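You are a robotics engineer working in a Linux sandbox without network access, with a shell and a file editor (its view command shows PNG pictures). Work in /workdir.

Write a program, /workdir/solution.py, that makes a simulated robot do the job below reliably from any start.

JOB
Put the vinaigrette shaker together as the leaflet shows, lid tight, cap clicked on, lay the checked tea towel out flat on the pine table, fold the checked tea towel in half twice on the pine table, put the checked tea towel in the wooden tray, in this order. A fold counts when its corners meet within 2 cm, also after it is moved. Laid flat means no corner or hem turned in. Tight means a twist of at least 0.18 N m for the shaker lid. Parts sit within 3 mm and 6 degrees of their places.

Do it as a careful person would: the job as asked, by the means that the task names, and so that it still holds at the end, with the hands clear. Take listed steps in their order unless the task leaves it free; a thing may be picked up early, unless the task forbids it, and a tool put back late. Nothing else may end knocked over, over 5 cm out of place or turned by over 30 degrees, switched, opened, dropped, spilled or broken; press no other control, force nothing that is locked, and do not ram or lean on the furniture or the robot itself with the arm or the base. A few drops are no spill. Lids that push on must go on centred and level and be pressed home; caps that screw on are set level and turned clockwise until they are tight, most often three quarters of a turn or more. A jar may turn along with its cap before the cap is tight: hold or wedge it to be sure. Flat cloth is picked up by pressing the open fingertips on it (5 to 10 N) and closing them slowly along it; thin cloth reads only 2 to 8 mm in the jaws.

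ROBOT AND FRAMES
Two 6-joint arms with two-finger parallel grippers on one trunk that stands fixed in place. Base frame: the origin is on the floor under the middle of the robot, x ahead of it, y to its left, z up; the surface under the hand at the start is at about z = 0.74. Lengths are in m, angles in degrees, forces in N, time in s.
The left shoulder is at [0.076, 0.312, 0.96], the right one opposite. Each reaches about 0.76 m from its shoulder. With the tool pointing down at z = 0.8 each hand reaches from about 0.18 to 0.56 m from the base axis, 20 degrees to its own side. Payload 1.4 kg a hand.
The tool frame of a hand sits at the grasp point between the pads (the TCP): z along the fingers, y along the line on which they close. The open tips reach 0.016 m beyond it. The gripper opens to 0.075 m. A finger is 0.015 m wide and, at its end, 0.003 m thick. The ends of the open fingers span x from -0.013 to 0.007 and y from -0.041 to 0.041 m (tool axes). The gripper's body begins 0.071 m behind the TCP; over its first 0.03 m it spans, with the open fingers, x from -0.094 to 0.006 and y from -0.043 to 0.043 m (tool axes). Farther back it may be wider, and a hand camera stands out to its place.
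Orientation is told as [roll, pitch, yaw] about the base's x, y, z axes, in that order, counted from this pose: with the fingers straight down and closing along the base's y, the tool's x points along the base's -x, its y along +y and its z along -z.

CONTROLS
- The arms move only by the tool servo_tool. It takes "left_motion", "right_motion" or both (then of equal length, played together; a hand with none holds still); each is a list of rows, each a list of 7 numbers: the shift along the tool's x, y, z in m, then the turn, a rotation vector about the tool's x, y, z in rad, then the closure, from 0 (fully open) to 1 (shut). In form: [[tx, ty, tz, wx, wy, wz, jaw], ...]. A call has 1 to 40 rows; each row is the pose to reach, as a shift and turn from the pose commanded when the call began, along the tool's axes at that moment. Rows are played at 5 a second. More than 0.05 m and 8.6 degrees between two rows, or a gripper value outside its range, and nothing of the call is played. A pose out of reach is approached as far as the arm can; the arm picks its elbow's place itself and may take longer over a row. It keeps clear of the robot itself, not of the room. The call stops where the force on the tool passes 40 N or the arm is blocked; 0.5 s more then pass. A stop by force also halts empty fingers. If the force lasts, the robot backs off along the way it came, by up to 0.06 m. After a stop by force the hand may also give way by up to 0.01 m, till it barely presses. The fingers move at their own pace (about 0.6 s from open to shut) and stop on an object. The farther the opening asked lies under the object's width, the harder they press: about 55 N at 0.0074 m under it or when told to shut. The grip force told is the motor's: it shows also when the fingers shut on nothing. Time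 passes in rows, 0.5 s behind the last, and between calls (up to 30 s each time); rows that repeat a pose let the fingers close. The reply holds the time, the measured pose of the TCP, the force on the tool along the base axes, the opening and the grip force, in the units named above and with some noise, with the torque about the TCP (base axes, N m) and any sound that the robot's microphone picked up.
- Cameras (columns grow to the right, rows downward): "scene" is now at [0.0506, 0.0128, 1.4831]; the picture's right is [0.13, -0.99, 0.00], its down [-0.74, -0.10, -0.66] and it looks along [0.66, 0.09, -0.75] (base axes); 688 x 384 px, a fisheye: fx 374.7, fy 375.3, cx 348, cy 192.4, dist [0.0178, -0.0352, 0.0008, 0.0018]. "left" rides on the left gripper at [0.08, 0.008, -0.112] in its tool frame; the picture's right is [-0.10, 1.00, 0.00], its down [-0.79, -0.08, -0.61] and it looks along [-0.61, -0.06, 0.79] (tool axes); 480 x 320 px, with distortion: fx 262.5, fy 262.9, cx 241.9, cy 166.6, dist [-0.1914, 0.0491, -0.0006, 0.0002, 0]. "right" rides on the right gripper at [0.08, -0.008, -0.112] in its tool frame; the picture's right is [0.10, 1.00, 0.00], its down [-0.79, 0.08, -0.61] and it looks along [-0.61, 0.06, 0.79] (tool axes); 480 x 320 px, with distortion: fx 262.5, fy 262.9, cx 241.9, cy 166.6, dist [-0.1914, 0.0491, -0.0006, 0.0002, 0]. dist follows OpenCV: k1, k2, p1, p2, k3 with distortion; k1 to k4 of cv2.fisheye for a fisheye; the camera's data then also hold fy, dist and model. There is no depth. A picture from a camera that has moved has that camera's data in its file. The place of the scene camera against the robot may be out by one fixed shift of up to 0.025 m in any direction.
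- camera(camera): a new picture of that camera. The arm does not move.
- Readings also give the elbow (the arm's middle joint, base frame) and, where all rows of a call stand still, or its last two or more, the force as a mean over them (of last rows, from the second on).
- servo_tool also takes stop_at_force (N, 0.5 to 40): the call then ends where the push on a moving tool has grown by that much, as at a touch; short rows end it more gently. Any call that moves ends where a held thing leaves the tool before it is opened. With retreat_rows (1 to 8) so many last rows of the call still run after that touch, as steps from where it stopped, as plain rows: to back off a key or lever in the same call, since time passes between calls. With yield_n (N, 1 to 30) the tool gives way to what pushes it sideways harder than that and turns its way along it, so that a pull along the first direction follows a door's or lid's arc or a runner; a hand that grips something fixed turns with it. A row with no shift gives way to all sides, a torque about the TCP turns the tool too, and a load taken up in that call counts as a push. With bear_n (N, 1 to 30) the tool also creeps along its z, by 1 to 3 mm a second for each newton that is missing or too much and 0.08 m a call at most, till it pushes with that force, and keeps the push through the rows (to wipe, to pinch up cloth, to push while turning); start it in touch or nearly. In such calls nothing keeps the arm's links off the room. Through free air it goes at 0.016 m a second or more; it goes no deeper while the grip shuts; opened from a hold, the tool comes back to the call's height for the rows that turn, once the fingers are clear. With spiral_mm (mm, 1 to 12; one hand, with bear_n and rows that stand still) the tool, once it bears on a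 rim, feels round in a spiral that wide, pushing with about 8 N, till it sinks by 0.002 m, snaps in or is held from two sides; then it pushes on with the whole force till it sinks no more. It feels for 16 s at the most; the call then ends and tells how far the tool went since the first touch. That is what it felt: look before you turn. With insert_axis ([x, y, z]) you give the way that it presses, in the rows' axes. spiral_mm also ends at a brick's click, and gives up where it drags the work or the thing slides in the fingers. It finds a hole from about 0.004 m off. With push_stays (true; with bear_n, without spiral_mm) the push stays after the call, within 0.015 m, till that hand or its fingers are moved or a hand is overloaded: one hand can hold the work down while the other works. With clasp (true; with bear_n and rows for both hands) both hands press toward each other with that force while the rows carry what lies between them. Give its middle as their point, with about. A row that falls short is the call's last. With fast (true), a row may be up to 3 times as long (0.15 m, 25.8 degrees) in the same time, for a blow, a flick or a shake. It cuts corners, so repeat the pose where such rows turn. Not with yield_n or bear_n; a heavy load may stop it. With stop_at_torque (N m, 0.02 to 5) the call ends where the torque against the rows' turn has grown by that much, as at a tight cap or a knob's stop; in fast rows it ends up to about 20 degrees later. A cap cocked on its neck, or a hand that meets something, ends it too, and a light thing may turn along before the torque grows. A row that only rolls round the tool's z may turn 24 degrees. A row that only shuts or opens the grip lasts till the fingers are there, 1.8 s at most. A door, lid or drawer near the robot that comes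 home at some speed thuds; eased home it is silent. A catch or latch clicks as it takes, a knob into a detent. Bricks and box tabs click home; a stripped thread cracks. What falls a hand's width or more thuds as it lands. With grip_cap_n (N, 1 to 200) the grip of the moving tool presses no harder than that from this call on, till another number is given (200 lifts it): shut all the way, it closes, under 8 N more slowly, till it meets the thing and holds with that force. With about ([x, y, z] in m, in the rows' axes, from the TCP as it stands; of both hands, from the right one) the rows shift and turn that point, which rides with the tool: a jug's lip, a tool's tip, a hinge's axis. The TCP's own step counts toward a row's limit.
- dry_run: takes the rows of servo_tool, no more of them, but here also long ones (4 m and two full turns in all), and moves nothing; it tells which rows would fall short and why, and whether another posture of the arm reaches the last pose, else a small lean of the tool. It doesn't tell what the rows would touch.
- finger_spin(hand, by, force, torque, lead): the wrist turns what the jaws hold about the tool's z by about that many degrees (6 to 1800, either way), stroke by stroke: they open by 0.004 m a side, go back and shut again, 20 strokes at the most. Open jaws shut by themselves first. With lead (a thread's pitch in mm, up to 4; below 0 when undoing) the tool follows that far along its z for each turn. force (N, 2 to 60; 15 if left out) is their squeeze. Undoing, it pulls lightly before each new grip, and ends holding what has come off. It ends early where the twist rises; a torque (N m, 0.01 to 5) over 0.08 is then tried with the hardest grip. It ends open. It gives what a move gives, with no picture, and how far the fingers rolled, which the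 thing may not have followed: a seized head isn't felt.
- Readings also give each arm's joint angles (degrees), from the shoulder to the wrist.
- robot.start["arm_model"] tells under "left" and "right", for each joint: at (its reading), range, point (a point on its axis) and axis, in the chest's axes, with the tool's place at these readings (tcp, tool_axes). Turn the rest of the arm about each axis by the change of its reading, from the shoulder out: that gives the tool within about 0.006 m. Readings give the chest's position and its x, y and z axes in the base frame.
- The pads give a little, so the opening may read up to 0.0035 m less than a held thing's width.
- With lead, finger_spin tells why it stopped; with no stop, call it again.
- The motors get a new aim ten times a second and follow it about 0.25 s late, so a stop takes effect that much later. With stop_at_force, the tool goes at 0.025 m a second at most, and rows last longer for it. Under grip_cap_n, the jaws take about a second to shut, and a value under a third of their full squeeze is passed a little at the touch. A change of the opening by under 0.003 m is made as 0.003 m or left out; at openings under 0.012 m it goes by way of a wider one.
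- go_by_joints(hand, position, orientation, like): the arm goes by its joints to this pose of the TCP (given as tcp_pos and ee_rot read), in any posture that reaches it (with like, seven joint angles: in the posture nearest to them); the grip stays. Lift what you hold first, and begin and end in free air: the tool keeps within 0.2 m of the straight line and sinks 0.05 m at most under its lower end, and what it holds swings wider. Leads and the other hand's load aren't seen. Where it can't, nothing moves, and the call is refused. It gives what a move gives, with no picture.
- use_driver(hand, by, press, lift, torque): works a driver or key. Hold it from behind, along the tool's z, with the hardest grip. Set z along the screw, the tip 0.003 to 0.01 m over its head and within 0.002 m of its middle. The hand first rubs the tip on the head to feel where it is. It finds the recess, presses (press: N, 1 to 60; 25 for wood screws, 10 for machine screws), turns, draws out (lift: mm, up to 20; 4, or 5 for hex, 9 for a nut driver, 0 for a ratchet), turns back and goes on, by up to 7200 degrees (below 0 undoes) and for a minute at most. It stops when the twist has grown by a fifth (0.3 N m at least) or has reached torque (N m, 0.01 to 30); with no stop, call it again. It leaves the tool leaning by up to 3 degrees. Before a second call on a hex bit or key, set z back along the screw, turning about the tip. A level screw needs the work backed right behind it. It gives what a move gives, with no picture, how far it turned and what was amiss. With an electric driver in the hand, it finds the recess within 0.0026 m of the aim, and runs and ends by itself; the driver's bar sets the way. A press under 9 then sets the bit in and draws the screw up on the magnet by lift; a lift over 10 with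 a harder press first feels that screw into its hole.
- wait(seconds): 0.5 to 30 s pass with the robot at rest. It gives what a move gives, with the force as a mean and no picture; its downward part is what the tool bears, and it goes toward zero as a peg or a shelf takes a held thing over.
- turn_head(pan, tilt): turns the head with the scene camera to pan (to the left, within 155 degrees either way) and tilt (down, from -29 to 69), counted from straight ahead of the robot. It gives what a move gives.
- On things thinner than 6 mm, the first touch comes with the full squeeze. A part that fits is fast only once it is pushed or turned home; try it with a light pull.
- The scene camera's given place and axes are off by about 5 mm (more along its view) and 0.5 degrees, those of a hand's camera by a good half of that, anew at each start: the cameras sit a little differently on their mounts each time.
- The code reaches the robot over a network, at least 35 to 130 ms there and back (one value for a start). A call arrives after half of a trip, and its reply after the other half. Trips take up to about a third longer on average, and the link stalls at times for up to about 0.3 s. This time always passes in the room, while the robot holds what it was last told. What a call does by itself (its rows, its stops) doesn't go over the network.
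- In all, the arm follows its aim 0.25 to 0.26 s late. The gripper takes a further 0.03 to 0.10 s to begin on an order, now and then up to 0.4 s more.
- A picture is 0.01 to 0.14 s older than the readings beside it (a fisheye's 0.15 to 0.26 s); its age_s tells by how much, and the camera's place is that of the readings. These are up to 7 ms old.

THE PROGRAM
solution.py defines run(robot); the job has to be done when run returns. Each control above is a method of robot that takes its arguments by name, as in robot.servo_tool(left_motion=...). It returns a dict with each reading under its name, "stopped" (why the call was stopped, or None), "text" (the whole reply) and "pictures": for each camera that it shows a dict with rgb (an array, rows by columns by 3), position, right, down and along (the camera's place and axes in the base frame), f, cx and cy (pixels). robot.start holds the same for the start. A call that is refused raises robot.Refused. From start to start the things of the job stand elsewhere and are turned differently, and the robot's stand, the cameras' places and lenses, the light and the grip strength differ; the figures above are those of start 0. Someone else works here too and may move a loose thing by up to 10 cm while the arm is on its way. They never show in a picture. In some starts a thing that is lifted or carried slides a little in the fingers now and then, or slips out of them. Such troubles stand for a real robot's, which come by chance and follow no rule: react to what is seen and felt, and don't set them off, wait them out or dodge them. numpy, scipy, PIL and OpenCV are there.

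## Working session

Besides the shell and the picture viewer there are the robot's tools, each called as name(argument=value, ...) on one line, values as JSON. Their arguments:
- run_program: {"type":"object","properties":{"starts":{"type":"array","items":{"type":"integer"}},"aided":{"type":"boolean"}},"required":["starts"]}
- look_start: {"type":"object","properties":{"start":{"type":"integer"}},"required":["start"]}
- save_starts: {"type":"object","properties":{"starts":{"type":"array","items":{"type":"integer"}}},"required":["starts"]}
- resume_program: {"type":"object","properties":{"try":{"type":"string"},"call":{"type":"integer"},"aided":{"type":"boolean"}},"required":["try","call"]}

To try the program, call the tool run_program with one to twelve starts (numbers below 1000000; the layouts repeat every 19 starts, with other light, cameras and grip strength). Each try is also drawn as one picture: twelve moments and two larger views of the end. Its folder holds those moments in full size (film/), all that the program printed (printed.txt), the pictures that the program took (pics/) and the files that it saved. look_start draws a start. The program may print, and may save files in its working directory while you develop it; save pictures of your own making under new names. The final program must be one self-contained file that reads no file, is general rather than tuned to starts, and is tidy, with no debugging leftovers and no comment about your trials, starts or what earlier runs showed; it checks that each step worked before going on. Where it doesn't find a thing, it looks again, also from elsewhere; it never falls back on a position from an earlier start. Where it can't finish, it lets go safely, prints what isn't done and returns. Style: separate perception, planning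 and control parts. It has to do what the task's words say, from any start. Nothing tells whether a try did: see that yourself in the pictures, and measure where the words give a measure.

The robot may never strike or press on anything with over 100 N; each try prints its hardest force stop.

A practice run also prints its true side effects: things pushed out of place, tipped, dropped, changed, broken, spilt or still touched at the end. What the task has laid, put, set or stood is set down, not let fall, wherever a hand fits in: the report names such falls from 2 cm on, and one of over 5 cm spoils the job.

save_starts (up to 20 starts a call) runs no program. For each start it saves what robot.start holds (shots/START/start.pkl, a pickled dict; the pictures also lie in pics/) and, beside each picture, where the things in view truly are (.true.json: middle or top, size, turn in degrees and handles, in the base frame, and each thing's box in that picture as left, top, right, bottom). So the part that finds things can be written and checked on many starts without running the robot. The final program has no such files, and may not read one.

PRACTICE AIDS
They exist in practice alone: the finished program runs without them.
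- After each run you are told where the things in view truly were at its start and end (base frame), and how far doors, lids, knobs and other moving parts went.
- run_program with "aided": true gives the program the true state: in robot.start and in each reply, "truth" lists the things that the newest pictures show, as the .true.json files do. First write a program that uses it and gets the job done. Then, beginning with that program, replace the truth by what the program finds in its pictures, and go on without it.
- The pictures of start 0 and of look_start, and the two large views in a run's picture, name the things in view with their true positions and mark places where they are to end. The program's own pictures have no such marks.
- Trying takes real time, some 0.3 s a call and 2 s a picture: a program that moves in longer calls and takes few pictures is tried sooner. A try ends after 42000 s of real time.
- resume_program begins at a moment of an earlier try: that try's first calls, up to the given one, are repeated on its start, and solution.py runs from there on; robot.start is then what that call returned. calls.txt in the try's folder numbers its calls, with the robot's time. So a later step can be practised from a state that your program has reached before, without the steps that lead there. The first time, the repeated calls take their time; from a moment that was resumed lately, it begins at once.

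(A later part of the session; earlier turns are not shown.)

```bash
cd /workdir; for d in runs/13[3-9]_*; do n=$(grep -cE "\] over " $d/trace.txt 2>/dev/null); if [ "$n" -gt 0 ] 2>/dev/null; then echo == $d; grep -E "\] over |\] corners|checked.* max " $d/trace.txt | cut -c1-150; fi; done 2>/dev/null | tail -120; grep -h "\] lower" runs/140_*/trace.txt | cut -c1-220
```

```text
== runs/133_start159
[326] over 11 [1, 3] true [[7 0] [-1 -1] [7 -4]] z [35 34 3 3] max 33
== runs/135_start175
[325] over 11 [-3, 12] true [[4 -27] [4 -2] [7 -10]] z [1 1 20 24] max 31
[328] over 9 [-7, 10] true [[2 -28] [-2 -5] [1 -13]] z [1 1 19 25] max 29
[331] over 5 [-9, 11] true [[2 -28] [-4 -4] [-1 -12]] z [1 1 19 24] max 31
[334] over -1 [-11, 10] true [[2 -28] [-5 -4] [-2 -12]] z [1 1 19 25] max 31
[337] over -8 [-12, 10] true [[2 -28] [-6 -3] [-3 -11]] z [1 1 18 24] max 31
[346] checked 821 [186 260] [175 249] 13 -1 [[4 -28] [-9 -12] [-6 -4]] z [1 1 5 12] max 28
[429] checked 989 [196 260] [187 258] 15 -93 [[3 -27] [-7 -12] [-7 18]] z [6 6 10 13] max 46
== runs/135_start176
[497] over 11 [3, 9] true [[7 38] [7 24] [14 11]] z [2 12 15 35] max 40
[500] over 13 [-5, 7] true [[11 38] [-2 21] [7 8]] z [1 6 14 35] max 42
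[503] over 10 [-6, 6] true [[10 39] [-3 20] [6 8]] z [2 7 15 35] max 42
[512] checked 1188 [190 263] [174 257] 20 -12 [[-26 48] [-1 43] [-22 31]] z [2 9 11 14] max 55
[863] over 11 [14, 2] true [[2 31] [13 15] [31 17]] z [1 1 20 21] max 41
[866] over 20 [-6, 5] true [[1 31] [-6 17] [14 19]] z [1 1 18 19] max 31
[869] over 16 [-4, 3] true [[1 31] [-2 15] [15 18]] z [1 1 16 20] max 31
[878] checked 2052 [195 264] [184 260] 18 5 [[2 31] [-2 4] [15 20]] z [1 1 10 16] max 31
[1010] checked 2304 [189 272] [186 262] 15 -103 [[1 30] [1 -3] [12 27]] z [6 6 12 18] max 34
== runs/135_start183
[352] over 11 [6, 10] true [[-23 -3] [-14 17] [9 1]] z [1 1 23 42] max 52
[355] over 15 [2, 5] true [[-23 -2] [-19 12] [4 -3]] z [1 1 25 42] max 49
[364] checked 834 [188 253] [188 243] 17 -4 [[-19 12] [6 14] [-22 32]] z [1 1 1 7] max 39
[467] checked 1030 [276 191] [264 175] 38 12 [[-68 -25] [-62 -49] [-75 -42]] z [1 1 1 3] max 86
== runs/135_start188
[331] over 11 [1, 9] true [[-3 6] [-2 4] [2 11]] z [1 4 23 37] max 38
[334] over 11 [-1, 1] true [[-3 6] [-4 -2] [0 5]] z [1 2 24 37] max 36
[343] checked 788 [183 259] [174 254] 14 5 [[-4 6] [-9 -7] [-5 -11]] z [1 2 4 9] max 18
[404] checked 914 [182 252] [183 249] 8 -78 [[0 4] [0 -8] [4 -9]] z [6 8 11 16] max 16
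== runs/136_start190
[529] over 11 [5, 3] true [[-8 0] [1 6] [2 4]] z [1 1 29 36] max 37
[538] checked 1168 [[177 189] [254 253]] 18 0 [[-10 1] [-6 -1] [-4 -2]] z [1 1 5 10] max 11
[589] checked 1271 [[189 180] [257 257]] 9 -97 [[-4 -1] [-3 -4] [5 -4]] z [6 7 14 17] max 13
== runs/136_start193
[847] over 11 [-7, 16] true [[-11 9] [-2 25] [-4 16]] z [1 17 24 40] max 42
[850] over 7 [1, 8] true [[6 14] [-10 10] [2 8]] z [1 16 18 34] max 34
[853] over 7 [-5, 6] true [[0 12] [-11 11] [-3 4]] z [1 16 18 34] max 33
[862] checked 1877 [[184 188] [252 260]] 18 -4 [[-15 19] [-23 21] [-14 8]] z [1 6 7 13] max 32
[912] checked 1975 [[187 188] [252 267]] 13 -94 [[-12 15] [-9 14] [-9 8]] z [6 18 19 22] max 23
== runs/136_start200
[524] over 11 [-12, 20] true [[-12 8] [-8 13] [-8 15]] z [1 1 33 46] max 48
[527] over 3 [-16, 15] true [[-12 8] [-12 9] [-10 11]] z [1 1 33 46] max 47
[530] over -7 [-16, 17] true [[-12 8] [-10 11] [-8 12]] z [1 1 31 44] max 45
[533] over -16 [-13, 16] true [[-12 8] [-9 11] [-7 12]] z [1 1 32 45] max 46
[536] over -25 [-12, 17] true [[-11 8] [-7 11] [-5 13]] z [1 1 32 45] max 46
== runs/136_start204
[617] checked 1357 [[359 355] [499 493]] 9 1 [[-4 491] [-356 17] [-350 491]] z [1 5 7 13] max 603
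[622] checked 1364 [[359 354] [501 494]] 9 1 [[-4 491] [-356 17] [-350 491]] z [1 5 7 13] max 603
[870] over 11 [5, 11] true [[7 -11] [13 6] [23 -1]] z [1 1 27 37] max 43
[873] over 14 [13, 9] true [[7 -11] [20 4] [32 -4]] z [1 1 28 37] max 48
[876] over 22 [9, 8] true [[8 -11] [15 3] [29 -5]] z [1 1 28 37] max 46
[879] over 28 [10, 10] true [[7 -11] [14 5] [30 -4]] z [1 1 28 38] max 48
[882] over 34 [-5, 3] true [[-8 13] [-9 12] [7 2]] z [1 2 23 33] max 37
[891] checked 1988 [[196 195] [251 251]] 14 3 [[9 -7] [-13 15] [0 1]] z [1 1 6 11] max 32
[926] checked 2057 [[193 100] [256 313]] 47 -95 [[-5 3] [-13 15] [4 4]] z [6 7 17 18] max 23
== runs/137_start209
[654] over [5 11] [31 -8] [-10 17] drag [-24 15] [[-7 10] [29 -5] [26 2]] z [4 9 25 39] max 46
[661] over [21 8] [25 4] [-11 15] drag [-16 12] [[-5 8] [26 5] [23 12]] z [5 9 27 42] max 45
[668] over [33 11] [29 -1] [-9 11] drag [-16 10] [[-7 5] [25 1] [26 6]] z [5 8 28 44] max 49
[675] over [47 12] [22 5] [-14 13] drag [-10 8] [[-5 3] [24 6] [27 15]] z [7 9 25 43] max 48
== runs/137_start210
[768] over [5 11] [13 13] [-1 1] drag [-5 5] [[-6 -2] [8 9] [8 7]] z [1 3 35 40] max 41
[775] over [9 20] [19 6] [-1 1] drag [-6 6] [[-5 -3] [16 1] [15 -1]] z [1 2 30 35] max 39
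[782] over [16 25] [21 5] [-1 1] drag [-8 6] [[-4 -2] [18 1] [19 -2]] z [1 3 30 36] max 40
== runs/137_start211
[596] over [5 11] [23 1] [-1 1] drag [-10 6] [[-8 -3] [13 -1] [18 -1]] z [1 1 26 29] max 38
[603] over [15 13] [21 1] [-2 1] drag [-7 6] [[-9 -1] [10 2] [15 2]] z [1 3 25 29] max 35
[610] over [24 15] [22 1] [-1 1] drag [-8 6] [[-2 -6] [18 -3] [23 -4]] z [1 3 25 29] max 36
[617] over [34 17] [19 2] [-1 1] drag [-6 6] [[-2 -5] [16 -2] [20 -2]] z [1 3 26 30] max 35
[626] checked 1431 [[173 176] [252 254]] 11 -3 [[-2 -6] [13 -8] [11 -6]] z [2 3 4 5] max 15
[630] corners [[-6 -4] [-7 -3] [5 -6] [-5 -3] [-6 -2]] 13
[681] checked 1550 [[186 184] [252 252]] 8 -96 [[0 -5] [3 -8] [5 -7]] z [6 7 8 10] max 9
[685] corners [[57 -37] [2 -7] [52 -8]] 63
== runs/137_start213
[596] over [5 11] [3 15] [-1 2] drag [5 -1] [[1 2] [8 19] [21 16]] z [1 3 17 34] max 42
[603] over [2 21] [10 5] [-1 0] drag [1 2] [[-1 -2] [13 8] [26 4]] z [1 3 17 35] max 43
[612] checked 1350 [[181 178] [251 251]] 5 2 [[-2 -2] [4 9] [13 5]] z [1 2 7 7] max 17
[616] corners [[-6 -1] [-7 0] [-6 0] [0 -23] [-1 -23]] 25
[667] checked 1464 [[194 190] [254 260]] 10 -93 [[-1 -3] [-2 9] [1 5]] z [6 7 11 12] max 13
[671] corners [[6 -4] [5 -2] [7 5]] 9
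== runs/137_start216
[541] over [5 11] [8 -3] [-11 10] drag [1 5] [[-8 7] [5 10] [11 9]] z [1 3 6 21] max 26
[550] checked 1232 [[199 196] [249 255]] 11 -3 [[-8 7] [4 10] [8 8]] z [2 3 7 14] max 19
[554] corners [[-1 0] [-11 8] [4 8] [-1 2] [-12 12]] 16
[606] checked 1352 [[200 178] [250 261]] 19 -107 [[-5 6] [8 11] [13 9]] z [8 11 12 16] max 19
[610] corners [[7 -1] [-1 6] [17 10]] 19
== runs/137_start217
[557] over [5 11] [17 18] [-1 1] drag [-6 2] [[-1 -12] [10 3] [17 10]] z [2 1 21 28] max 39
[564] over [11 21] [16 16] [-1 1] drag [-5 5] [[2 -12] [16 0] [21 8]] z [2 1 20 27] max 38
[571] over [16 31] [10 12] [-8 15] drag [1 11] [[6 -14] [8 1] [13 8]] z [1 1 22 29] max 37
[578] over [18 39] [3 17] [-1 1] drag [7 5] [[6 -16] [7 -3] [12 5]] z [1 1 22 30] max 36
[585] over [14 49] [5 17] [-1 1] drag [7 6] [[5 -16] [7 -3] [11 5]] z [1 1 22 31] max 37
[592] over [12 59] [-3 11] [-1 1] drag [14 7] [[4 -16] [-1 -9] [2 -2]] z [1 1 21 30] max 32
[601] checked 1433 [[187 189] [262 270]] 28 -10 [[4 -13] [-34 26] [-26 28]] z [1 1 1 14] max 55
[605] corners [[2 -13] [-37 27] [-31 26] [6 -25] [5 -24]] 68
== runs/139_start223
[622] checked 1332 [[358 359] [499 494]] 9 1 [[4 491] [-341 471] [-350 7]] z [4 6 21 5] max 600
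[722] over [10 13] [4 0] [-1 1] drag [-9 0] [[-16 -1] [15 3] [-3 8]] z [1 4 26 14] max 38
[731] checked 1580 [[183 193] [256 259]] 11 -6 [[-15 -1] [11 -3] [-4 11]] z [1 3 4 7] max 26
[735] corners [[-18 -3] [-19 -1] [-7 9] [-15 -1] [-15 0]] 16
== runs/139_start225
[549] over [10 13] [10 -1] [-14 9] drag [-7 7] [[-12 4] [19 2] [13 5]] z [1 5 30 32] max 40
[551] over [10 13] [1 0] [-13 7] drag [3 5] [[-12 4] [9 4] [3 6]] z [1 5 30 32] max 33
[560] checked 1165 [[200 202] [249 255]] 15 -3 [[-12 3] [9 -5] [5 0]] z [1 3 4 21] max 25
[564] corners [[-13 6] [-14 7] [5 1] [0 5] [-12 12]] 20
[585] checked 1212 [[185 193] [248 246]] 17 -75 [[-13 2] [9 -5] [5 0]] z [1 3 3 21] max 26
[591] checked 1220 [[184 193] [247 247]] 17 -75 [[-13 2] [9 -5] [5 0]] z [1 3 3 21] max 26
== runs/139_start226
[693] over [10 13] [6 16] [-1 1] drag [-6 -3] [[-6 -3] [6 16] [7 17]] z [1 2 26 38] max 43
[695] over [10 13] [0 12] [-1 1] drag [1 -2] [[-5 -3] [-1 14] [1 15]] z [1 2 25 37] max 40
[704] checked 1448 [[202 187] [249 242]] 27 -5 [[-5 -3] [-15 22] [-17 25]] z [1 2 6 12] max 33
[708] corners [[-6 -4] [-7 -2] [-19 -14] [-4 -11] [-5 -11]] 16
[785] checked 1612 [[193 192] [259 269]] 14 -76 [[-1 -4] [-10 15] [-9 17]] z [6 8 13 20] max 25
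[789] corners [[7 -6] [-4 16] [0 15]] 24
[56] lowered [ 0.912  1.863 -2.723] [-1.12  0.27  6.2 ]
[81] lowered [-1.137  0.514 -0.59 ] [-3.3   0.75  5.55]
[112] lowered [ 0.382  1.875 -0.86 ] [ 0.47 -1.44  7.22]
[146] lowered [0.73  0.503 2.317] [-0.61  0.3   7.07]
[227] lowered [1.125 0.819 2.948] [1.78 0.59 6.46]
[260] lowered [-0.889  0.918 -1.772] [1.85 0.08 7.52]
[592] lower [(np.True_, 81, [17, 219, 0], {}), (np.True_, 87, [23, -26, 0], {0: [10, 0, 1], 1: [5, 5, 5]})]
[82] lowered [ 0.108 -2.005 -3.656] [-0.61 -0.63  6.33]
[107] lowered [2.773 3.807 4.778] [-0.34 -0.72  4.02]
[138] lowered [-0.652  1.908 -2.018] [ 0.78 -0.39  6.68]
[204] lowered [0.652 0.066 0.831] [-3.35  1.38  4.17]
[265] lowered [-1.069  1.191  1.4  ] [-0.51 -0.57  5.46]
[348] lowered [-0.12   0.119  1.207] [1.35 0.05 6.12]
[381] lowered [-1.152  0.941 -2.233] [1.24 0.21 7.38]
[665] lower [(np.True_, 103, [5, 200, 0], {}), (np.True_, 99, [11, -37, 0], {2: [3, -3, 1], 3: [11, 7, 1]})]
[55] lowered [ 0.868  1.099 -0.387] [ 0.2  -0.56  4.02]
[80] lowered [ 8.214 -2.938  4.61 ] [-2.04  0.63  4.06]
[104] lowered [-0.365  0.608 -1.273] [ 0.81 -1.01  5.04]
[134] lowered [ 0.259  1.187 -0.535] [ 0.77 -0.78  5.57]
[169] lowered [0.29  1.247 2.522] [-0.02 -0.45  5.56]
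[251] lowered [0.472 1.222 3.691] [ 1.41 -0.08  4.56]
[307] lowered [ 0.09   1.599 10.958] [1.32 0.64 6.01]
[315] lowered [-1.097  0.803  0.311] [1.46 0.23 5.14]
[1117] lower [(np.True_, 99, [4, 195, 0], {}), (np.True_, 102, [13, -39, 0], {2: [-7, 0, 8], 3: [10, -1, 1]})]
[52] lowered [-0.095 -1.028 -0.118] [ 1.52 -0.06  6.58]
[80] lowered [ 1.304 -0.529  6.559] [ 0.42 -0.9   6.08]
[114] lowered [-0.336  1.234  3.756] [ 0.35 -0.41  5.54]
[196] lowered [0.658 0.064 1.856] [ 1.06 -0.51  6.25]
[226] lowered [ 0.228  0.809 -3.071] [1.29 0.33 6.66]
[697] lower [(np.True_, 97, [24, 225, 0], {}), (np.True_, 94, [19, -14, 0], {2: [-2, 6, 6], 3: [7, 0, 2]})]
[52] lowered [ 0.248 -0.81   0.226] [ 1.04 -0.06  4.49]
[82] lowered [ 0.295  1.625 -2.297] [ 1.93 -1.22  8.8 ]
[117] lowered [1.62  0.787 2.259] [-2.36 -1.71  5.3 ]
[150] lowered [ 0.73  -0.611  1.744] [0.6  0.49 6.05]
[229] lowered [-0.373  0.402  4.623] [0.42 0.72 4.67]
[261] lowered [-0.993  0.963  0.394] [0.74 0.66 5.3 ]
[627] lower [(np.True_, 81, [32, 241, 0], {}), (np.True_, 96, [16, 2, 0], {0: [15, -7, 1], 1: [4, 1, 1]})]
[52] lowered [ 0.445 -1.196 -0.316] [0.03 0.42 4.22]
[82] lowered [1.316 1.281 0.094] [ 2.2  -1.02  7.73]
[113] lowered [ 0.674  0.888 12.093] [ 0.36 -0.38  5.5 ]
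[118] lowered [-0.09   0.86  17.681] [ 0.82 -0.81  6.76]
[125] lowered [-0.173  0.916 13.101] [ 0.53 -0.28  5.89]
[132] lowered [ 3.355  0.563 17.236] [ 0.27 -0.24  6.97]
[139] lowered [-0.775  1.522 12.589] [ 0.47 -0.6   5.81]
[150] lowered [-0.66   1.331  3.492] [ 0.29 -0.55  4.98]
[182] lowered [-0.229  1.396  2.637] [ 0.3  -0.39  5.37]
[265] lowered [-0.377  0.568  3.325] [0.72 0.47 6.65]
[297] lowered [-1.368  0.383 -2.506] [1.19 0.41 6.23]
[613] lower [(np.True_, 82, [32, 231, 0], {}), (np.True_, 96, [37, -14, 0], {0: [0, -3, 1], 1: [-7, 2, 14]})]
[82] lowered [-0.403  0.462 -0.613] [-0.22 -0.14  4.99]
[108] lowered [6.214 4.525 3.914] [-1.25 -1.48  5.65]
[139] lowered [-0.697  0.37   3.272] [ 0.95 -0.31  5.37]
[172] lowered [-0.647 -0.892  2.691] [-0.9   1.29  8.62]
[255] lowered [-1.121  0.029  2.882] [ 1.33 -0.67  6.3 ]
[318] lowered [ 0.766  2.41  -1.481] [-0.17  0.16  4.86]
[380] lowered [-1.65   0.812 -2.689] [0.86 0.23 6.2 ]
[807] lower [(np.True_, 99, [20, 232, 0], {}), (False, 122, [8, 12, 0], {2: [0, -10, 1], 3: [23, -21, 11]})]
[811] lower [(np.True_, 96, [21, 233, 0], {}), (np.True_, 110, [6, 10, 0], {2: [0, -8, 2], 3: [33, -11, 14]})]
[815] lower [(np.True_, 101, [19, 231, 0], {}), (False, 118, [8, 11, 0], {2: [-1, -10, 1], 3: [24, -20, 12]})]
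[79] lowered [ 0.34  -0.463 -0.359] [0.76 1.03 5.2 ]
[111] lowered [-0.276  2.034 -2.536] [ 1.26 -0.13  6.52]
[142] lowered [ 0.924  1.409 12.944] [-0.08 -0.62  5.24]
[153] lowered [-0.456  1.25   1.91 ] [-0.38 -0.18  7.27]
[252] lowered [-0.147  1.87   1.723] [ 1.42 -0.11  7.06]
[284] lowered [-1.406  0.892 -2.63 ] [1.32 0.   7.13]
[682] lower [(np.True_, 94, [15, 210, 0], {}), (np.True_, 87, [19, -29, 0], {2: [3, 1, 4], 3: [11, -2, 3]})]
[77] lowered [-0.774  0.239  1.456] [ 0.07 -0.05  4.96]
[107] lowered [1.219 1.541 2.211] [ 0.42 -0.98  7.5 ]
[122] lowered [ 0.299  0.011 -0.521] [-0.09 -2.07  6.56]
[154] lowered [-0.289  0.855 20.444] [-0.41 -0.5   6.02]
[163] lowered [-0.306  0.92   4.013] [-0.42 -0.31  6.41]
[245] lowered [0.892 0.578 0.533] [0.87 0.45 5.56]
[277] lowered [-0.502  1.051 -2.749] [ 1.62 -0.25  7.  ]
[597] lower [(np.True_, 93, [31, 237, 0], {}), (np.True_, 89, [13, -2, 0], {2: [13, -2, 1], 3: [2, -2, 2]})]
[56] lowered [-1.455  0.666 -2.415] [-0.5  -0.54  7.28]
[82] lowered [ 7.322  4.63  -2.297] [-0.59 -0.72  4.45]
[113] lowered [-0.335  1.606 -0.244] [ 1.82 -0.33  7.02]
[179] lowered [-0.249 -0.091 13.964] [0.57 0.47 6.01]
[188] lowered [-0.146  1.042  3.649] [0.16 0.42 7.45]
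[268] lowered [0.22  0.005 3.845] [0.45 0.4  4.33]
[301] lowered [-0.869  1.268 -1.224] [ 1.45 -0.23  6.27]
[564] lower [(np.True_, 94, [24, 222, 0], {}), (np.True_, 89, [25, -17, 0], {0: [4, -4, 1], 1: [-4, -1, 4]})]
[909] lower [(np.True_, 95, [7, 200, 0], {}), (np.True_, 92, [11, -35, 0], {2: [-3, -5, 5], 3: [10, -4, 1]})]
[54] lowered [ 0.961  1.834 -0.888] [ 0.18 -0.7   6.94]
[83] lowered [0.889 0.245 4.303] [ 0.46 -0.14  7.22]
[116] lowered [0.367 0.009 3.577] [0.67 0.48 7.02]
[203] lowered [0.234 0.481 1.725] [ 1.13 -0.34  6.08]
[236] lowered [-0.641  1.463 -3.784] [ 1.82 -0.18  8.64]
[767] lower [(np.True_, 97, [35, 227, 0], {}), (False, 119, [42, -13, 0], {2: [-7, -6, 4], 3: [-5, 10, 3]})]
[771] lower [(np.True_, 96, [35, 224, 0], {}), (np.True_, 108, [18, -9, 0], {2: [15, -13, 3], 3: [2, 1, 1]})]
[52] lowered [-0.189 -1.41   1.392] [ 1.07 -0.36  5.5 ]
[79] lowered [ 0.628 -0.381  8.817] [ 0.36 -1.01  5.31]
[92] lowered [ 0.443 -0.941  3.109] [ 1.03 -0.09  7.15]
[154] lowered [0.84  0.975 3.608] [ 0.13 -0.62  5.17]
[236] lowered [0.372 0.691 3.689] [ 1.19 -0.3   4.49]
[271] lowered [-0.887  5.424 -0.431] [ 0.35 -1.55  5.32]
[566] lower [(np.True_, 100, [6, 202, 0], {}), (np.True_, 96, [-2, -31, 0], {2: [0, -6, 3], 3: [18, -1, 1]})]
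[575] lower [(np.True_, 108, [5, 188, 0], {}), (np.True_, 94, [9, -50, 0], {2: [-1, -5, 3], 3: [10, 7, 1]})]
[584] lower [(np.True_, 100, [-2, 182, 0], {}), (np.True_, 90, [8, -57, 0], {2: [1, -4, 3], 3: [14, 5, 1]})]
```

```bash
cd /workdir/dev; grep -n "def fold_truth" -B2 -A16 dbg.py; grep -n "def C()" -A6 dbg.py; grep -n "def set_layers" -A8 dbg.py; grep -n "def keep" -A6 dbg.py; grep -n "def load_log" -A16 dbg.py; grep -ln "'corners'\|\"corners\"" *.py
```

```text
112-def set_layers():
113-    c=C(); o=np.argsort(c[:,0]); near=o[:2][np.argsort(c[o[:2],1])]; far=o[2:][np.argsort(c[o[2:],1])]; LAYERS[:]=far[0],far[1],near[1],near[0]; keep('layers',list(LAYERS))
114:def fold_truth(way,half=False):
115-    c=C()[LAYERS]; c=np.c_[c@np.array([heading(way),heading(way+90)]).T,c[:,2]-TABLE]
116-    if not c[:,:2].any(): return ''
117-    if half: return terse('near',mm((c[3]-c[2])[:2]),'far',mm((c[0]-c[1])[:2]),'z',mm(c[:,2]))
118-    return terse(mm((c[1:]-c[0])[:,:2]),'z',mm(c[:,2]),'max',mm(norm(c[:,None]-c).max()))
88:def C(): return np.array(TRUTH['checked tea towel']['own_corners']) if 'checked tea towel' in TRUTH else np.zeros((4,3))
89-def mm(v): return (np.asarray(v)*1000).round(0).astype(int).tolist()
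90-def near_truth(p,r=0.06): return {k:mm(d) for k,d in enumerate(C()-p) if norm(d)<r}
91-def gaps():
92-    c=C(); t=TRUTH.get('checked tea towel',{}); return 'c1-c0',mm(c[1]-c[0]),'c2-c3',mm(c[2]-c[3]),'c3-c0',mm(c[3]-c[0]),'max',round(1000*norm(c[:,None]-c).max()),round(1000*norm((c[:,None]-c)[...,:2]).max()),'open',t.get('lies_open'),'top',t.get('top_z')
93-def spy(name,*arms):
94-    for a in arms or [None]: RIG[0].look(a)
112:def set_layers():
113-    c=C(); o=np.argsort(c[:,0]); near=o[:2][np.argsort(c[o[:2],1])]; far=o[2:][np.argsort(c[o[2:],1])]; LAYERS[:]=far[0],far[1],near[1],near[0]; keep('layers',list(LAYERS))
114-def fold_truth(way,half=False):
115-    c=C()[LAYERS]; c=np.c_[c@np.array([heading(way),heading(way+90)]).T,c[:,2]-TABLE]
116-    if not c[:,:2].any(): return ''
117-    if half: return terse('near',mm((c[3]-c[2])[:2]),'far',mm((c[0]-c[1])[:2]),'z',mm(c[:,2]))
118-    return terse(mm((c[1:]-c[0])[:,:2]),'z',mm(c[:,2]),'max',mm(norm(c[:,None]-c).max()))
14:def keep(name, *a): LOG['data'].append((ncall(), name, a))
15-KNOWN = {h + x for h in ('left', 'right') for x in ['_tcp_pos', '_ee_rot', '_force', '_torque', '_opening', '_grip_force', '_joint angles', '_elbow', '_mean force', " joints allow a turn about the tool's z of"]} | {'time', 'chest position', 'chest axes', 'head pan, tilt'}
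16-class Spy:
17-    def __init__(s, robot):
18-        s.robot = robot; s.start = robot.start; s.Refused = robot.Refused; s.note(robot.start); s.t0 = time.time()
19-    def note(s, r):
20-        for t in r.get('truth') or []: TRUTH[t['name']] = t
62:def load_log(name, views=True):
63-    import glob
64-    log = unplain(pickle.load(open(f'/workdir/runs/{name}/log.pkl', 'rb')))
65-    for f in sorted(glob.glob(f'/workdir/runs/{name}/views*.pkl')) * views: log['views'] += unplain(pickle.load(open(f, 'rb')))
66-    return log
67-
68-TNAMES = {'shaker': 'shaker lid', 'bottle with the strainer': 'strainer insert', 'bottle': 'vinaigrette shaker', 'strainer': 'strainer insert', 'lid': 'shaker lid', 'cap': 'spout cap'}
69-def verdict(part):
70-    t = TRUTH.get(TNAMES[part.kind.name])
71-    return '' if not t else f"err {(((part.at(0.122) if part.kind is SHAKER else part.at(0.119) if part.kind is OPEN_SHAKER else part.middle) - t['centre']) * 1000).round(1)} t{part.tilt:.0f}/{t['tilt']}"
72-def truths(*names):
73-    return ' '.join(f"{n}{TRUTH[TNAMES[n]]['centre']}t{TRUTH[TNAMES[n]]['tilt']}y{TRUTH[TNAMES[n]]['yaw']:.0f}" for n in names or list(TNAMES)[2:] if TNAMES[n] in TRUTH)
74-KINDS = {k.name: k for k in (BOTTLE, STRAINER, LID, CAP, SHAKER, OPEN_SHAKER)}
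75-def towel_truth(corner=None):
76-    t = TRUTH.get('checked tea towel')
77-    if not t: return ''
78-    c = np.array(t['own_corners'])
xg.py
```

```bash
cd /workdir/dev; cat xg.py; cat > k1.py <<'E'
from env import *
import re
# collect fold-stage views with truth into one cache
OUT=[]
for r in sorted(glob.glob('/workdir/runs/13[79]_*')+glob.glob('/workdir/runs/140_*')):
    name=r.split('/')[-1]; T=open(r+'/trace.txt').read()
    if '] over ' not in T: continue
    L=load_log(name); V={v.call:v for v in L['views']}
    st=[k for k in L['states'] if k.startswith('SecondFold')]
    lay=unplain(pickle.loads(L['states'][st[0]][1]))[2][0].layout
    for m in re.finditer(r'^\[(\d+)\] (flat |checked|lower |over |corners)(.*)$',T,re.M):
        n=int(m[1]); ls=[d[2][0] for d in L['data'] if d[1]=='layers' and d[0]<=n]
        k=max(c for c in V if c<=n); v=V[k]
        kept={d[1]:d[2] for d in L['data'] if d[0]==n}
        ph=[unplain(pickle.loads(L['states'][s][1]))[2][0].phase for s in st if int(s[10:])<=n+60]
        OUT.append(dict(run=name,n=n,kind=m[2].strip(),text=m[3],view=v,layers=ls[-1] if ls else None,kept=kept,layout=lay,phase=ph[-1] if ph else None))
pickle.dump(plain(OUT),open('/tmp/folds.pkl','wb')); print(len(OUT)); print(type(OUT[0]['view'].truth), [t for t in (OUT[-1]['view'].truth.values() if isinstance(OUT[-1]['view'].truth,dict) else OUT[-1]['view'].truth) if 'towel' in t['name']])
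E
time timeout 500 python3 k1.py
```

```text
def C(): return np.array(TRUTH['checked tea towel']['own_corners'])
def mm(v): return (np.asarray(v)*1000).round(0).astype(int).tolist()
def corner_guess(S,u,side): return Corner(S.at(u*S.size[0]/2,side*S.size[1]/2),heading(S.yaw-side*(90+45*u)))
def peek(job,arm,point,yaw):
    job.rig.travel(arm,holding(arm,at_height(point,0.81)+heading(yaw)*0.01,yaw),height=0.81,hold=3,gap=WIDEST); return job.rig.look(arm)
def fold1(job,inset,turn,land,height,drag=0.04):
    rig=job.rig; S=job.spread; cloth=job.survey(); far={}; near={}; c0=C()
    for arm in rig.arms:
        for d,u in ((near,-1),(far,1)):
            g=corner_guess(S,u,arm.side); d[arm]=replace(cloth.corner_near(g,0.07) or cloth.tip_toward(-g.inward),inward=g.inward)
    for arm in rig.arms:
        far[arm]=replace(job.find_corner(arm,far[arm],True),inward=far[arm].inward)
        job.pinch_corner(arm,far[arm],True,inset[arm.side<0]); trace('moved',mm(C()-c0),'open',arm.opening,towel_held(arm),level=0); c0=C()
        if arm.side>0: job.carry({arm:[(arm.target.to_base(TIPS)+vec(0,-0.02,0),None)]},pace=0.01)
    ends={arm:near[arm].tip+heading(S.yaw)*drag+near[arm].inward*land[arm.side<0] for arm in rig.arms}
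    half=S.size[0]/2-0.02
    def at(arm,angle):
        start=arm_start[arm]; share=min(angle/60,1); side=(ends[arm]-start)@heading(S.yaw+90)*(1-share)
        return at_height(ends[arm]+heading(S.yaw)*half*(1+heading(angle)[0])-heading(S.yaw+90)*side,TABLE+0.004+0.95*half*heading(angle)[1])
    arm_start={arm:arm.target.to_base(TIPS) for arm in rig.arms}
    inward=lambda arm,a: S.yaw-arm.side*(135-turn[arm.side<0]*np.clip((a-45)/90,0,1))
    job.carry({arm:[(at(arm,a),inward(arm,a)) for a in (45,60,75,90,105,120,135,150)] for arm in rig.arms},pace=0.02,hold=3)
    for arm in rig.arms:
        guess=replace(near[arm],tip=near[arm].tip+heading(S.yaw)*drag); v=rig.look(arm)
        k=1 if arm.side>0 else 0; ends[arm]=at_height(C()[k],TABLE)+near[arm].inward*land[arm.side<0]
    rig.look(); c0=C()
    job.carry({arm:[(at_height(ends[arm],TABLE+height[arm.side<0]),None)] for arm in rig.arms},pace=0.012,hold=3)
    rig.look(); c=C(); trace('landed tips',[mm(fingertips(a)-c[k]) for a,k in zip(rig.arms,(1,0))],'corners',mm(c[2]-c[1]),mm(c[3]-c[0]),'tail moved',mm(c[:2]-c0[:2]),level=0)
    trace([a.force for a in rig.arms],[a.opening for a in rig.arms],level=0); job.release(*rig.arms); rig.look(); c=C(); trace('released',mm(c[2]-c[1]),mm(c[3]-c[0]),mm(c[:2]-c0[:2]),level=0)
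    for arm,k in zip(rig.arms,(1,0)): peek(job,arm,c[k],-45*arm.side)
    job.withdraw(); job.survey(); checkpoint('fold1',rig,(job.layout,job.parts,S))
def slide_tray(job):
    rig=job.rig; R=rig.right; T=job.layout.tray; p=T.at(0,-T.size[1]/2+0.003,TABLE+0.012); pose=tips_at(p,tool_axes(T.yaw))
    rig.travel(R,pose.raised(0.04),gap=0.04); rig.settle({R:pose.raised(0.04)},within=0.003); rig.straight({R:pose},pace=0.01); rig.grip([R],0,rows=4,hold=5,grip_cap_n=25); f=R.force
    rig.straight({R:pose.shifted(vec(0.02,0,0))},pace=0.005,free=False); rig.look(); trace('tray',R.opening,f,R.force,mm(R.pose.p-pose.p),TRUTH.get('wooden tray'),level=0)
    rig.straight({R:pose},pace=0.005,free=False); rig.grip([R],0.04,rows=3); rig.straight({R:pose.raised(0.05)})
def resume(robot):
    rig,(layout,parts,spread)=restore(robot,BLOB); job=TowelJob(rig,layout,parts.values()); job.parts=parts; job.spread=spread; return jobTraceback (most recent call last):
  File "/workdir/dev/k1.py", line 10, in <module>
    lay=unplain(pickle.loads(L['states'][st[0]][1]))[2][0].layout
        ^^^^^^^^^^^^^^^^^^^^^^^^^^^^^^^^^^^^^^^^^^^^^^^^^^^^^^^^^
AttributeError: 'Layout' object has no attribute 'layout'

real	0m0.900s
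user	0m0.938s
sys	0m0.131s
```

```bash
cd /workdir/dev; grep -n "def mark" -A4 dbg.py; sed -i 's/\[2\]\[0\]\.layout/[2][0]/; s/        ph=\[unplain.*/        ph=[d[2][2] for d in L["data"] if d[1]=="corners" and d[0]>=n and not any(e[1]=="layers" and n<e[0]<=d[0] for e in L["data"])][:1]/' k1.py; time timeout 500 python3 k1.py
```

```text
101:def mark(name,job): checkpoint(name,job.rig,(job.layout,PARTS[0],{a.name:g for a,g in job.grips.items()},job.phase,list(LAYERS)))
102-def resume(robot,cls):
103-    rig,(layout,parts,*extra)=restore(robot,BLOBS[min(BLOBS,key=lambda t:abs(t-robot.start['time']))]); PARTS[0]=parts; job=cls(rig,layout,parts.values())
104-    if extra and isinstance(extra[0],dict): job.grips={getattr(rig,n):g for n,g in extra[0].items()}
105-    if len(extra)>2: job.phase=extra[1]; LAYERS[:]=extra[2]
202
<class 'dict'> [{'name': 'checked tea towel', 'centre': [0.455, -0.063, 0.748], 'corners': [[0.282, -0.08, 0.745], [0.497, -0.196, 0.758], [0.551, 0.042, 0.762], [0.506, 0.063, 0.747]], 'top_z': 0.784, 'own_corners': [[0.282, -0.08, 0.745], [0.307, -0.081, 0.741], [0.418, -0.14, 0.778], [0.446, -0.162, 0.772]], 'lies_open': 0.26}]
real	0m11.015s
user	0m8.248s
sys	0m2.336s
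```

```bash
cd /workdir/dev; sed -i 's/        ph=\[d.*/        ph=[unplain(pickle.loads(L["states"][s][1]))[2][3] for s in st if int(s[10:])<=n+60]/' k1.py; timeout 500 python3 k1.py | head -1; cat > k2.py <<'E'
from env import *
D=unplain(pickle.load(open('/tmp/folds.pkl','rb')))
def tc(d): return np.array(d['view'].truth['checked tea towel']['own_corners'])[d['layers']]
for i,d in enumerate(D):
    if d['kind']=='lower' and D[i+1]['kind']=='over' and d['run']>'139':
        c0=tc(d); out=[]
        for e in D[i+1:i+4]:
            if e['kind'] not in('over','checked'): break
            out.append((e['kind'],mm(tc(e)[0]-c0[0])[:2],mm(tc(e)[1]-c0[1])[:2]))
            if e['kind']=='checked':
                box=np.array(e['view'].truth['checked tea towel']['corners']); out.append(('box',mm(norm(box[1]-box[0])),mm(norm(box[2]-box[1])),mm(e['view'].truth['checked tea towel']['top_z']-TABLE))); break
        print(d['run'][-3:],mm(c0[0]),terse(*out))
E
timeout 100 python3 k2.py
```

```text
202
223 [310, -210, 741] (over [-7 1] [-8 2]) (checked [-8 1] [-8 3]) (box 187 244 21)
225 [339, -248, 741] (over [-15 1] [-14 2]) (over [-15 -1] [-14 0]) (checked [-15 -1] [-14 0]) (box 188 246 21)
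226 [340, -138, 741] (over [-7 0] [-7 1]) (over [-7 -1] [-6 0]) (checked [-7 9] [-6 10]) (box 168 243 21)
230 [343, -75, 741] (over [-14 0] [-13 0]) (over [-17 -2] [-17 -2]) (checked [-16 -2] [-17 -1]) (box 184 248 23)
232 [332, -197, 741] (over [-20 1] [-21 3]) (over [-20 0] [-22 3]) (checked [-20 0] [-22 3]) (box 164 250 22)
233 [333, -157, 741] (over [-16 0] [-16 3]) (over [-17 -2] [-17 1]) (checked [-17 -2] [-17 1]) (box 185 249 24)
235 [336, -100, 742] (over [-9 1] [-8 2]) (over [-16 0] [-16 1]) (checked [-16 0] [-15 1]) (box 183 250 22)
237 [341, -71, 741] (over [-8 1] [-10 2]) (over [-11 -1] [-14 1]) (checked [-10 0] [-12 1]) (box 187 245 30)
238 [347, -202, 741] (over [-6 0] [-4 0]) (over [-6 0] [-7 0]) (checked [-6 0] [-8 0]) (box 185 246 16)
242 [340, -243, 743] (over [-10 -1] [-10 -1]) (over [-18 -1] [-17 0]) (checked [-14 -2] [-14 -1]) (box 244 183 23)
244 [336, -225, 741] (over [-8 1] [-8 2]) (checked [-8 1] [-9 2]) (box 179 250 20)
245 [339, -136, 741] (over [-9 1] [-9 2]) (over [-11 -1] [-11 0]) (checked [-10 -1] [-11 0]) (box 183 247 19)
245 [331, -154, 741] (over [-16 0] [-16 2]) (over [-17 -1] [-17 0]) (checked [-17 -1] [-17 0]) (box 180 248 20)
246 [343, -253, 743] (over [-15 3] [-1 3]) (checked [-15 3] [-1 3]) (box 171 249 27)
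248 [326, -146, 741] (over [-25 3] [-25 6]) (over [-39 4] [-39 8])
248 [329, -157, 741] (over [-24 0] [-27 3]) (over [-37 0] [-40 3])
248 [332, -166, 741] (over [-21 -2] [-23 1]) (over [-31 -3] [-33 -1]) (checked [-34 -2] [-36 0]) (box 178 242 38)
```

```bash
cd /workdir/dev; cat > k3.py <<'E'
from env import *
D=unplain(pickle.load(open('/tmp/folds.pkl','rb')))
def tc(d): return np.array(d['view'].truth['checked tea towel']['own_corners'])[d['layers']]
ims=[]
for i,d in enumerate(D):
    if d['kind']=='corners':
        v=d['view']; c=tc(d); px=v.project(c); m=px.mean(0).astype(int); S=3
        im=np.pad(v.rgb,((100,100),(100,100),(0,0)))[m[1]+100-62:m[1]+100+38,m[0]+100-60:m[0]+100+60]
        im=cv2.resize(im,None,fx=S,fy=S,interpolation=cv2.INTER_CUBIC)
        for k,p in enumerate(px): cv2.circle(im,tuple(((p-m+(60,62)+0.5)*S).astype(int)),3,[(0,0,255),(0,200,200),(0,200,0),(0,0,0)][k],-1)
        cv2.putText(im,f"{d['run'][-3:]}:{d['n']} est {d['text'].split()[-1]} true {mm(norm(c[:,None]-c).max())}",(2,14),0,0.55,(0,0,160),2)
        ims.append(im)
print(len(ims), v.pose.p-c[0]); show(ims,5)
E
timeout 100 python3 k3.py
```

```text
26 [-0.011 -0.006  0.208]
```

View /workdir/view/a.png

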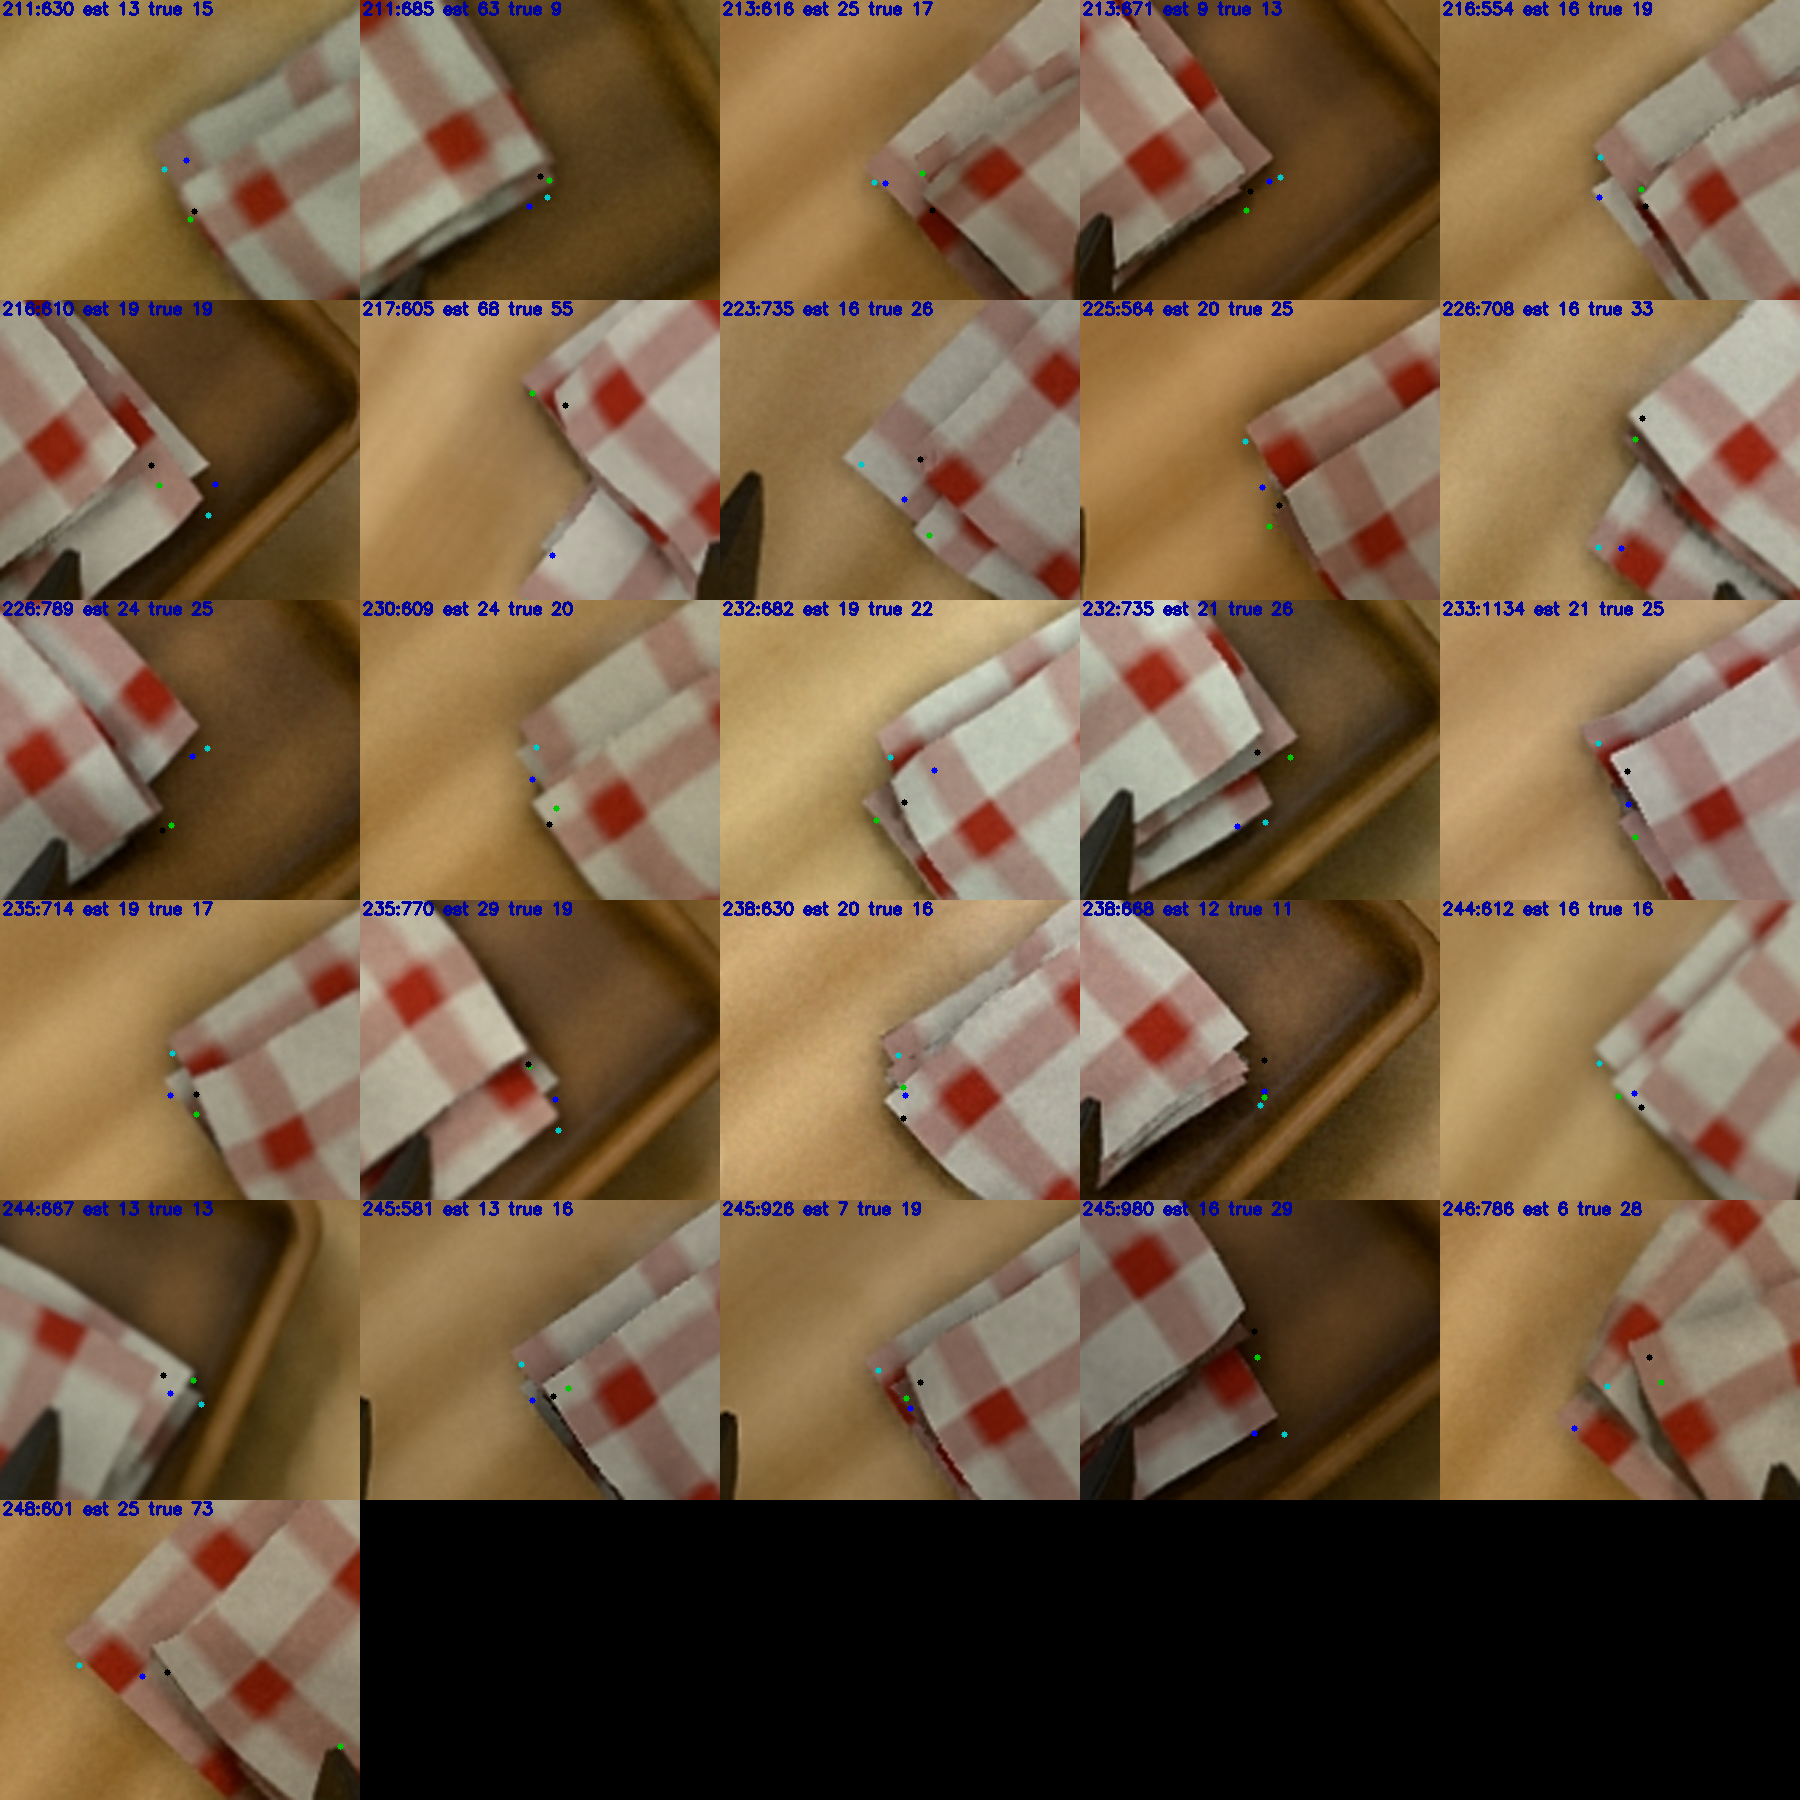

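```bash
cd /workdir/dev; grep -n "def towel" -A14 src/23_layout.py; grep -n "def plan_look" -A14 src/32_cloth_planning.py; cat > k4.py <<'E'
from env import *
D=unplain(pickle.load(open('/tmp/folds.pkl','rb')))
def tc(d): return np.array(d['view'].truth['checked tea towel']['own_corners'])[d['layers']]
ims=[]
for i,d in enumerate(D):
    if d['kind']=='corners':
        v=d['view']; c=tc(d); corner,yaw,phase,hidden=d['kept']['corners']
        cl=Cloth(v,d['layout'],patch(corner)); A=rotation(UP*yaw)[:2,:2]
        S=3; g=np.stack(np.meshgrid(np.arange(330),np.arange(330)),-1)/S/1000-0.025
        P=np.concatenate([g@A.T+corner[:2],np.full((330,330,1),CLOTH_LEVEL)],-1)
        px=v.project(P).astype(np.float32); im=cv2.remap(v.rgb,px[...,0],px[...,1],cv2.INTER_CUBIC)
        to=lambda p:(((np.array(p)[...,:2]-corner[:2])@A+0.025)*1000*S).astype(np.int32)
        cv2.polylines(im,[to(cl.contour)],True,(0,0,255),1)
        sh=v.pose.p+(c-v.pose.p)*((CLOTH_LEVEL-v.pose.p[2])/(c[:,2]-v.pose.p[2]))[:,None]
        for k,p in enumerate(to(sh)): cv2.circle(im,tuple(p.tolist()),3,[(0,0,255),(0,200,200),(0,200,0),(0,0,0)][k],-1)
        for p in to(cl.checks): cv2.circle(im,tuple(p.tolist()),2,(255,255,0),-1)
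        st=cl.step(corner,yaw); cv2.drawMarker(im,tuple(to(cl.own_corner(st.mean(0),yaw,phase)).tolist()),(255,0,255),0,10,2)
        cv2.putText(im,f"{d['run'][-3:]}:{d['n']} e{d['text'].split()[-1]} t{mm(norm((c[:,None]-c)[...,:2]).max())} {mm(phase)} {mm((v.pose.p-corner)[:2]@A)}",(2,14),0,0.45,(0,0,160),1)
        ims.append(im)
show(ims[:25],5)
E
timeout 100 python3 k4.py
```

```text
17:def towel_mask(view, grid, white_ground, board=None, z=TABLE + 0.002):
18-    """The cells that the towel covers.
19-
20-    Over `white_ground` only its red tells it from the rest; over the cells of the `board`, its warmer white too.
21-    """
22-    colours, reach = Colours(view), round(0.016 / grid.cell)
23-    lit = view.from_above((colours.brightness > 0.2).astype(np.float32), grid, z) > 0.9
24-    cloth, red, blue, light = (view.from_above(cue, grid, z) for cue in (colours.cloth, colours.red, colours.blue, colours.brightness))
25-    checks = lit & (cloth > 0.55) & (red > 0.075)
26-    if checks.any():
27-        checks &= (cloth > 0.55 * np.median(cloth[checks])) & (light > 0.4 * np.median(light[checks]))
28-    body = grown(grown(checks, reach), -reach)
29-    body = largest_piece(grown(grown(body, -1), 1))
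30-    if board is not None and (board & lit & ~grown(body, reach)).sum() > 50 and body.any():
31-        levels = np.median(blue[board & lit & ~grown(body, reach)]), np.percentile(blue[body], 90)
--
78:    def towel(self, view, grid):
79-        points = grid.points(0)
80-        edge = self.board.distance(points)
81-        white = (edge < 0.005) | (self.at(points, grown(self.leaflet, 1) | ~self.table) > 0)
82-        return towel_mask(view, grid, white, edge < -0.004)
263:def plan_look(arm, point, inward, room):
264-    """A pose in which the hand's camera is right over a corner of the cloth, by choice with its gripper off the bearing `inward`."""
265-    options = []
266-    for yaw, pitch, height in itertools.product(range(-180, 180, 15), (26, 20, 14), (0.21, 0.24)):
267-        axes = tool_axes(yaw, -pitch)
268-        pose = Pose(point + rotation(axes[:, 1] * (pitch - 26)) @ UP * height - axes @ arm.mount.p, axes)
269-        options.append((awkwardness(arm, pose, room, WIDEST) - pitch / 12 + height / 0.05 - min(abs(wrap(yaw - inward)), 90) / 45, pose))
270-    if best(options) is None:
271-        raise Trouble("the towel's corners are out of reach")
272-    return best(options)
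273-
274-
275-def any_yaw(arm, point):
276-    return [(abs(turn) / 45, arm.outward(point) + turn) for turn in range(-90, 91, 15)]
277-
```

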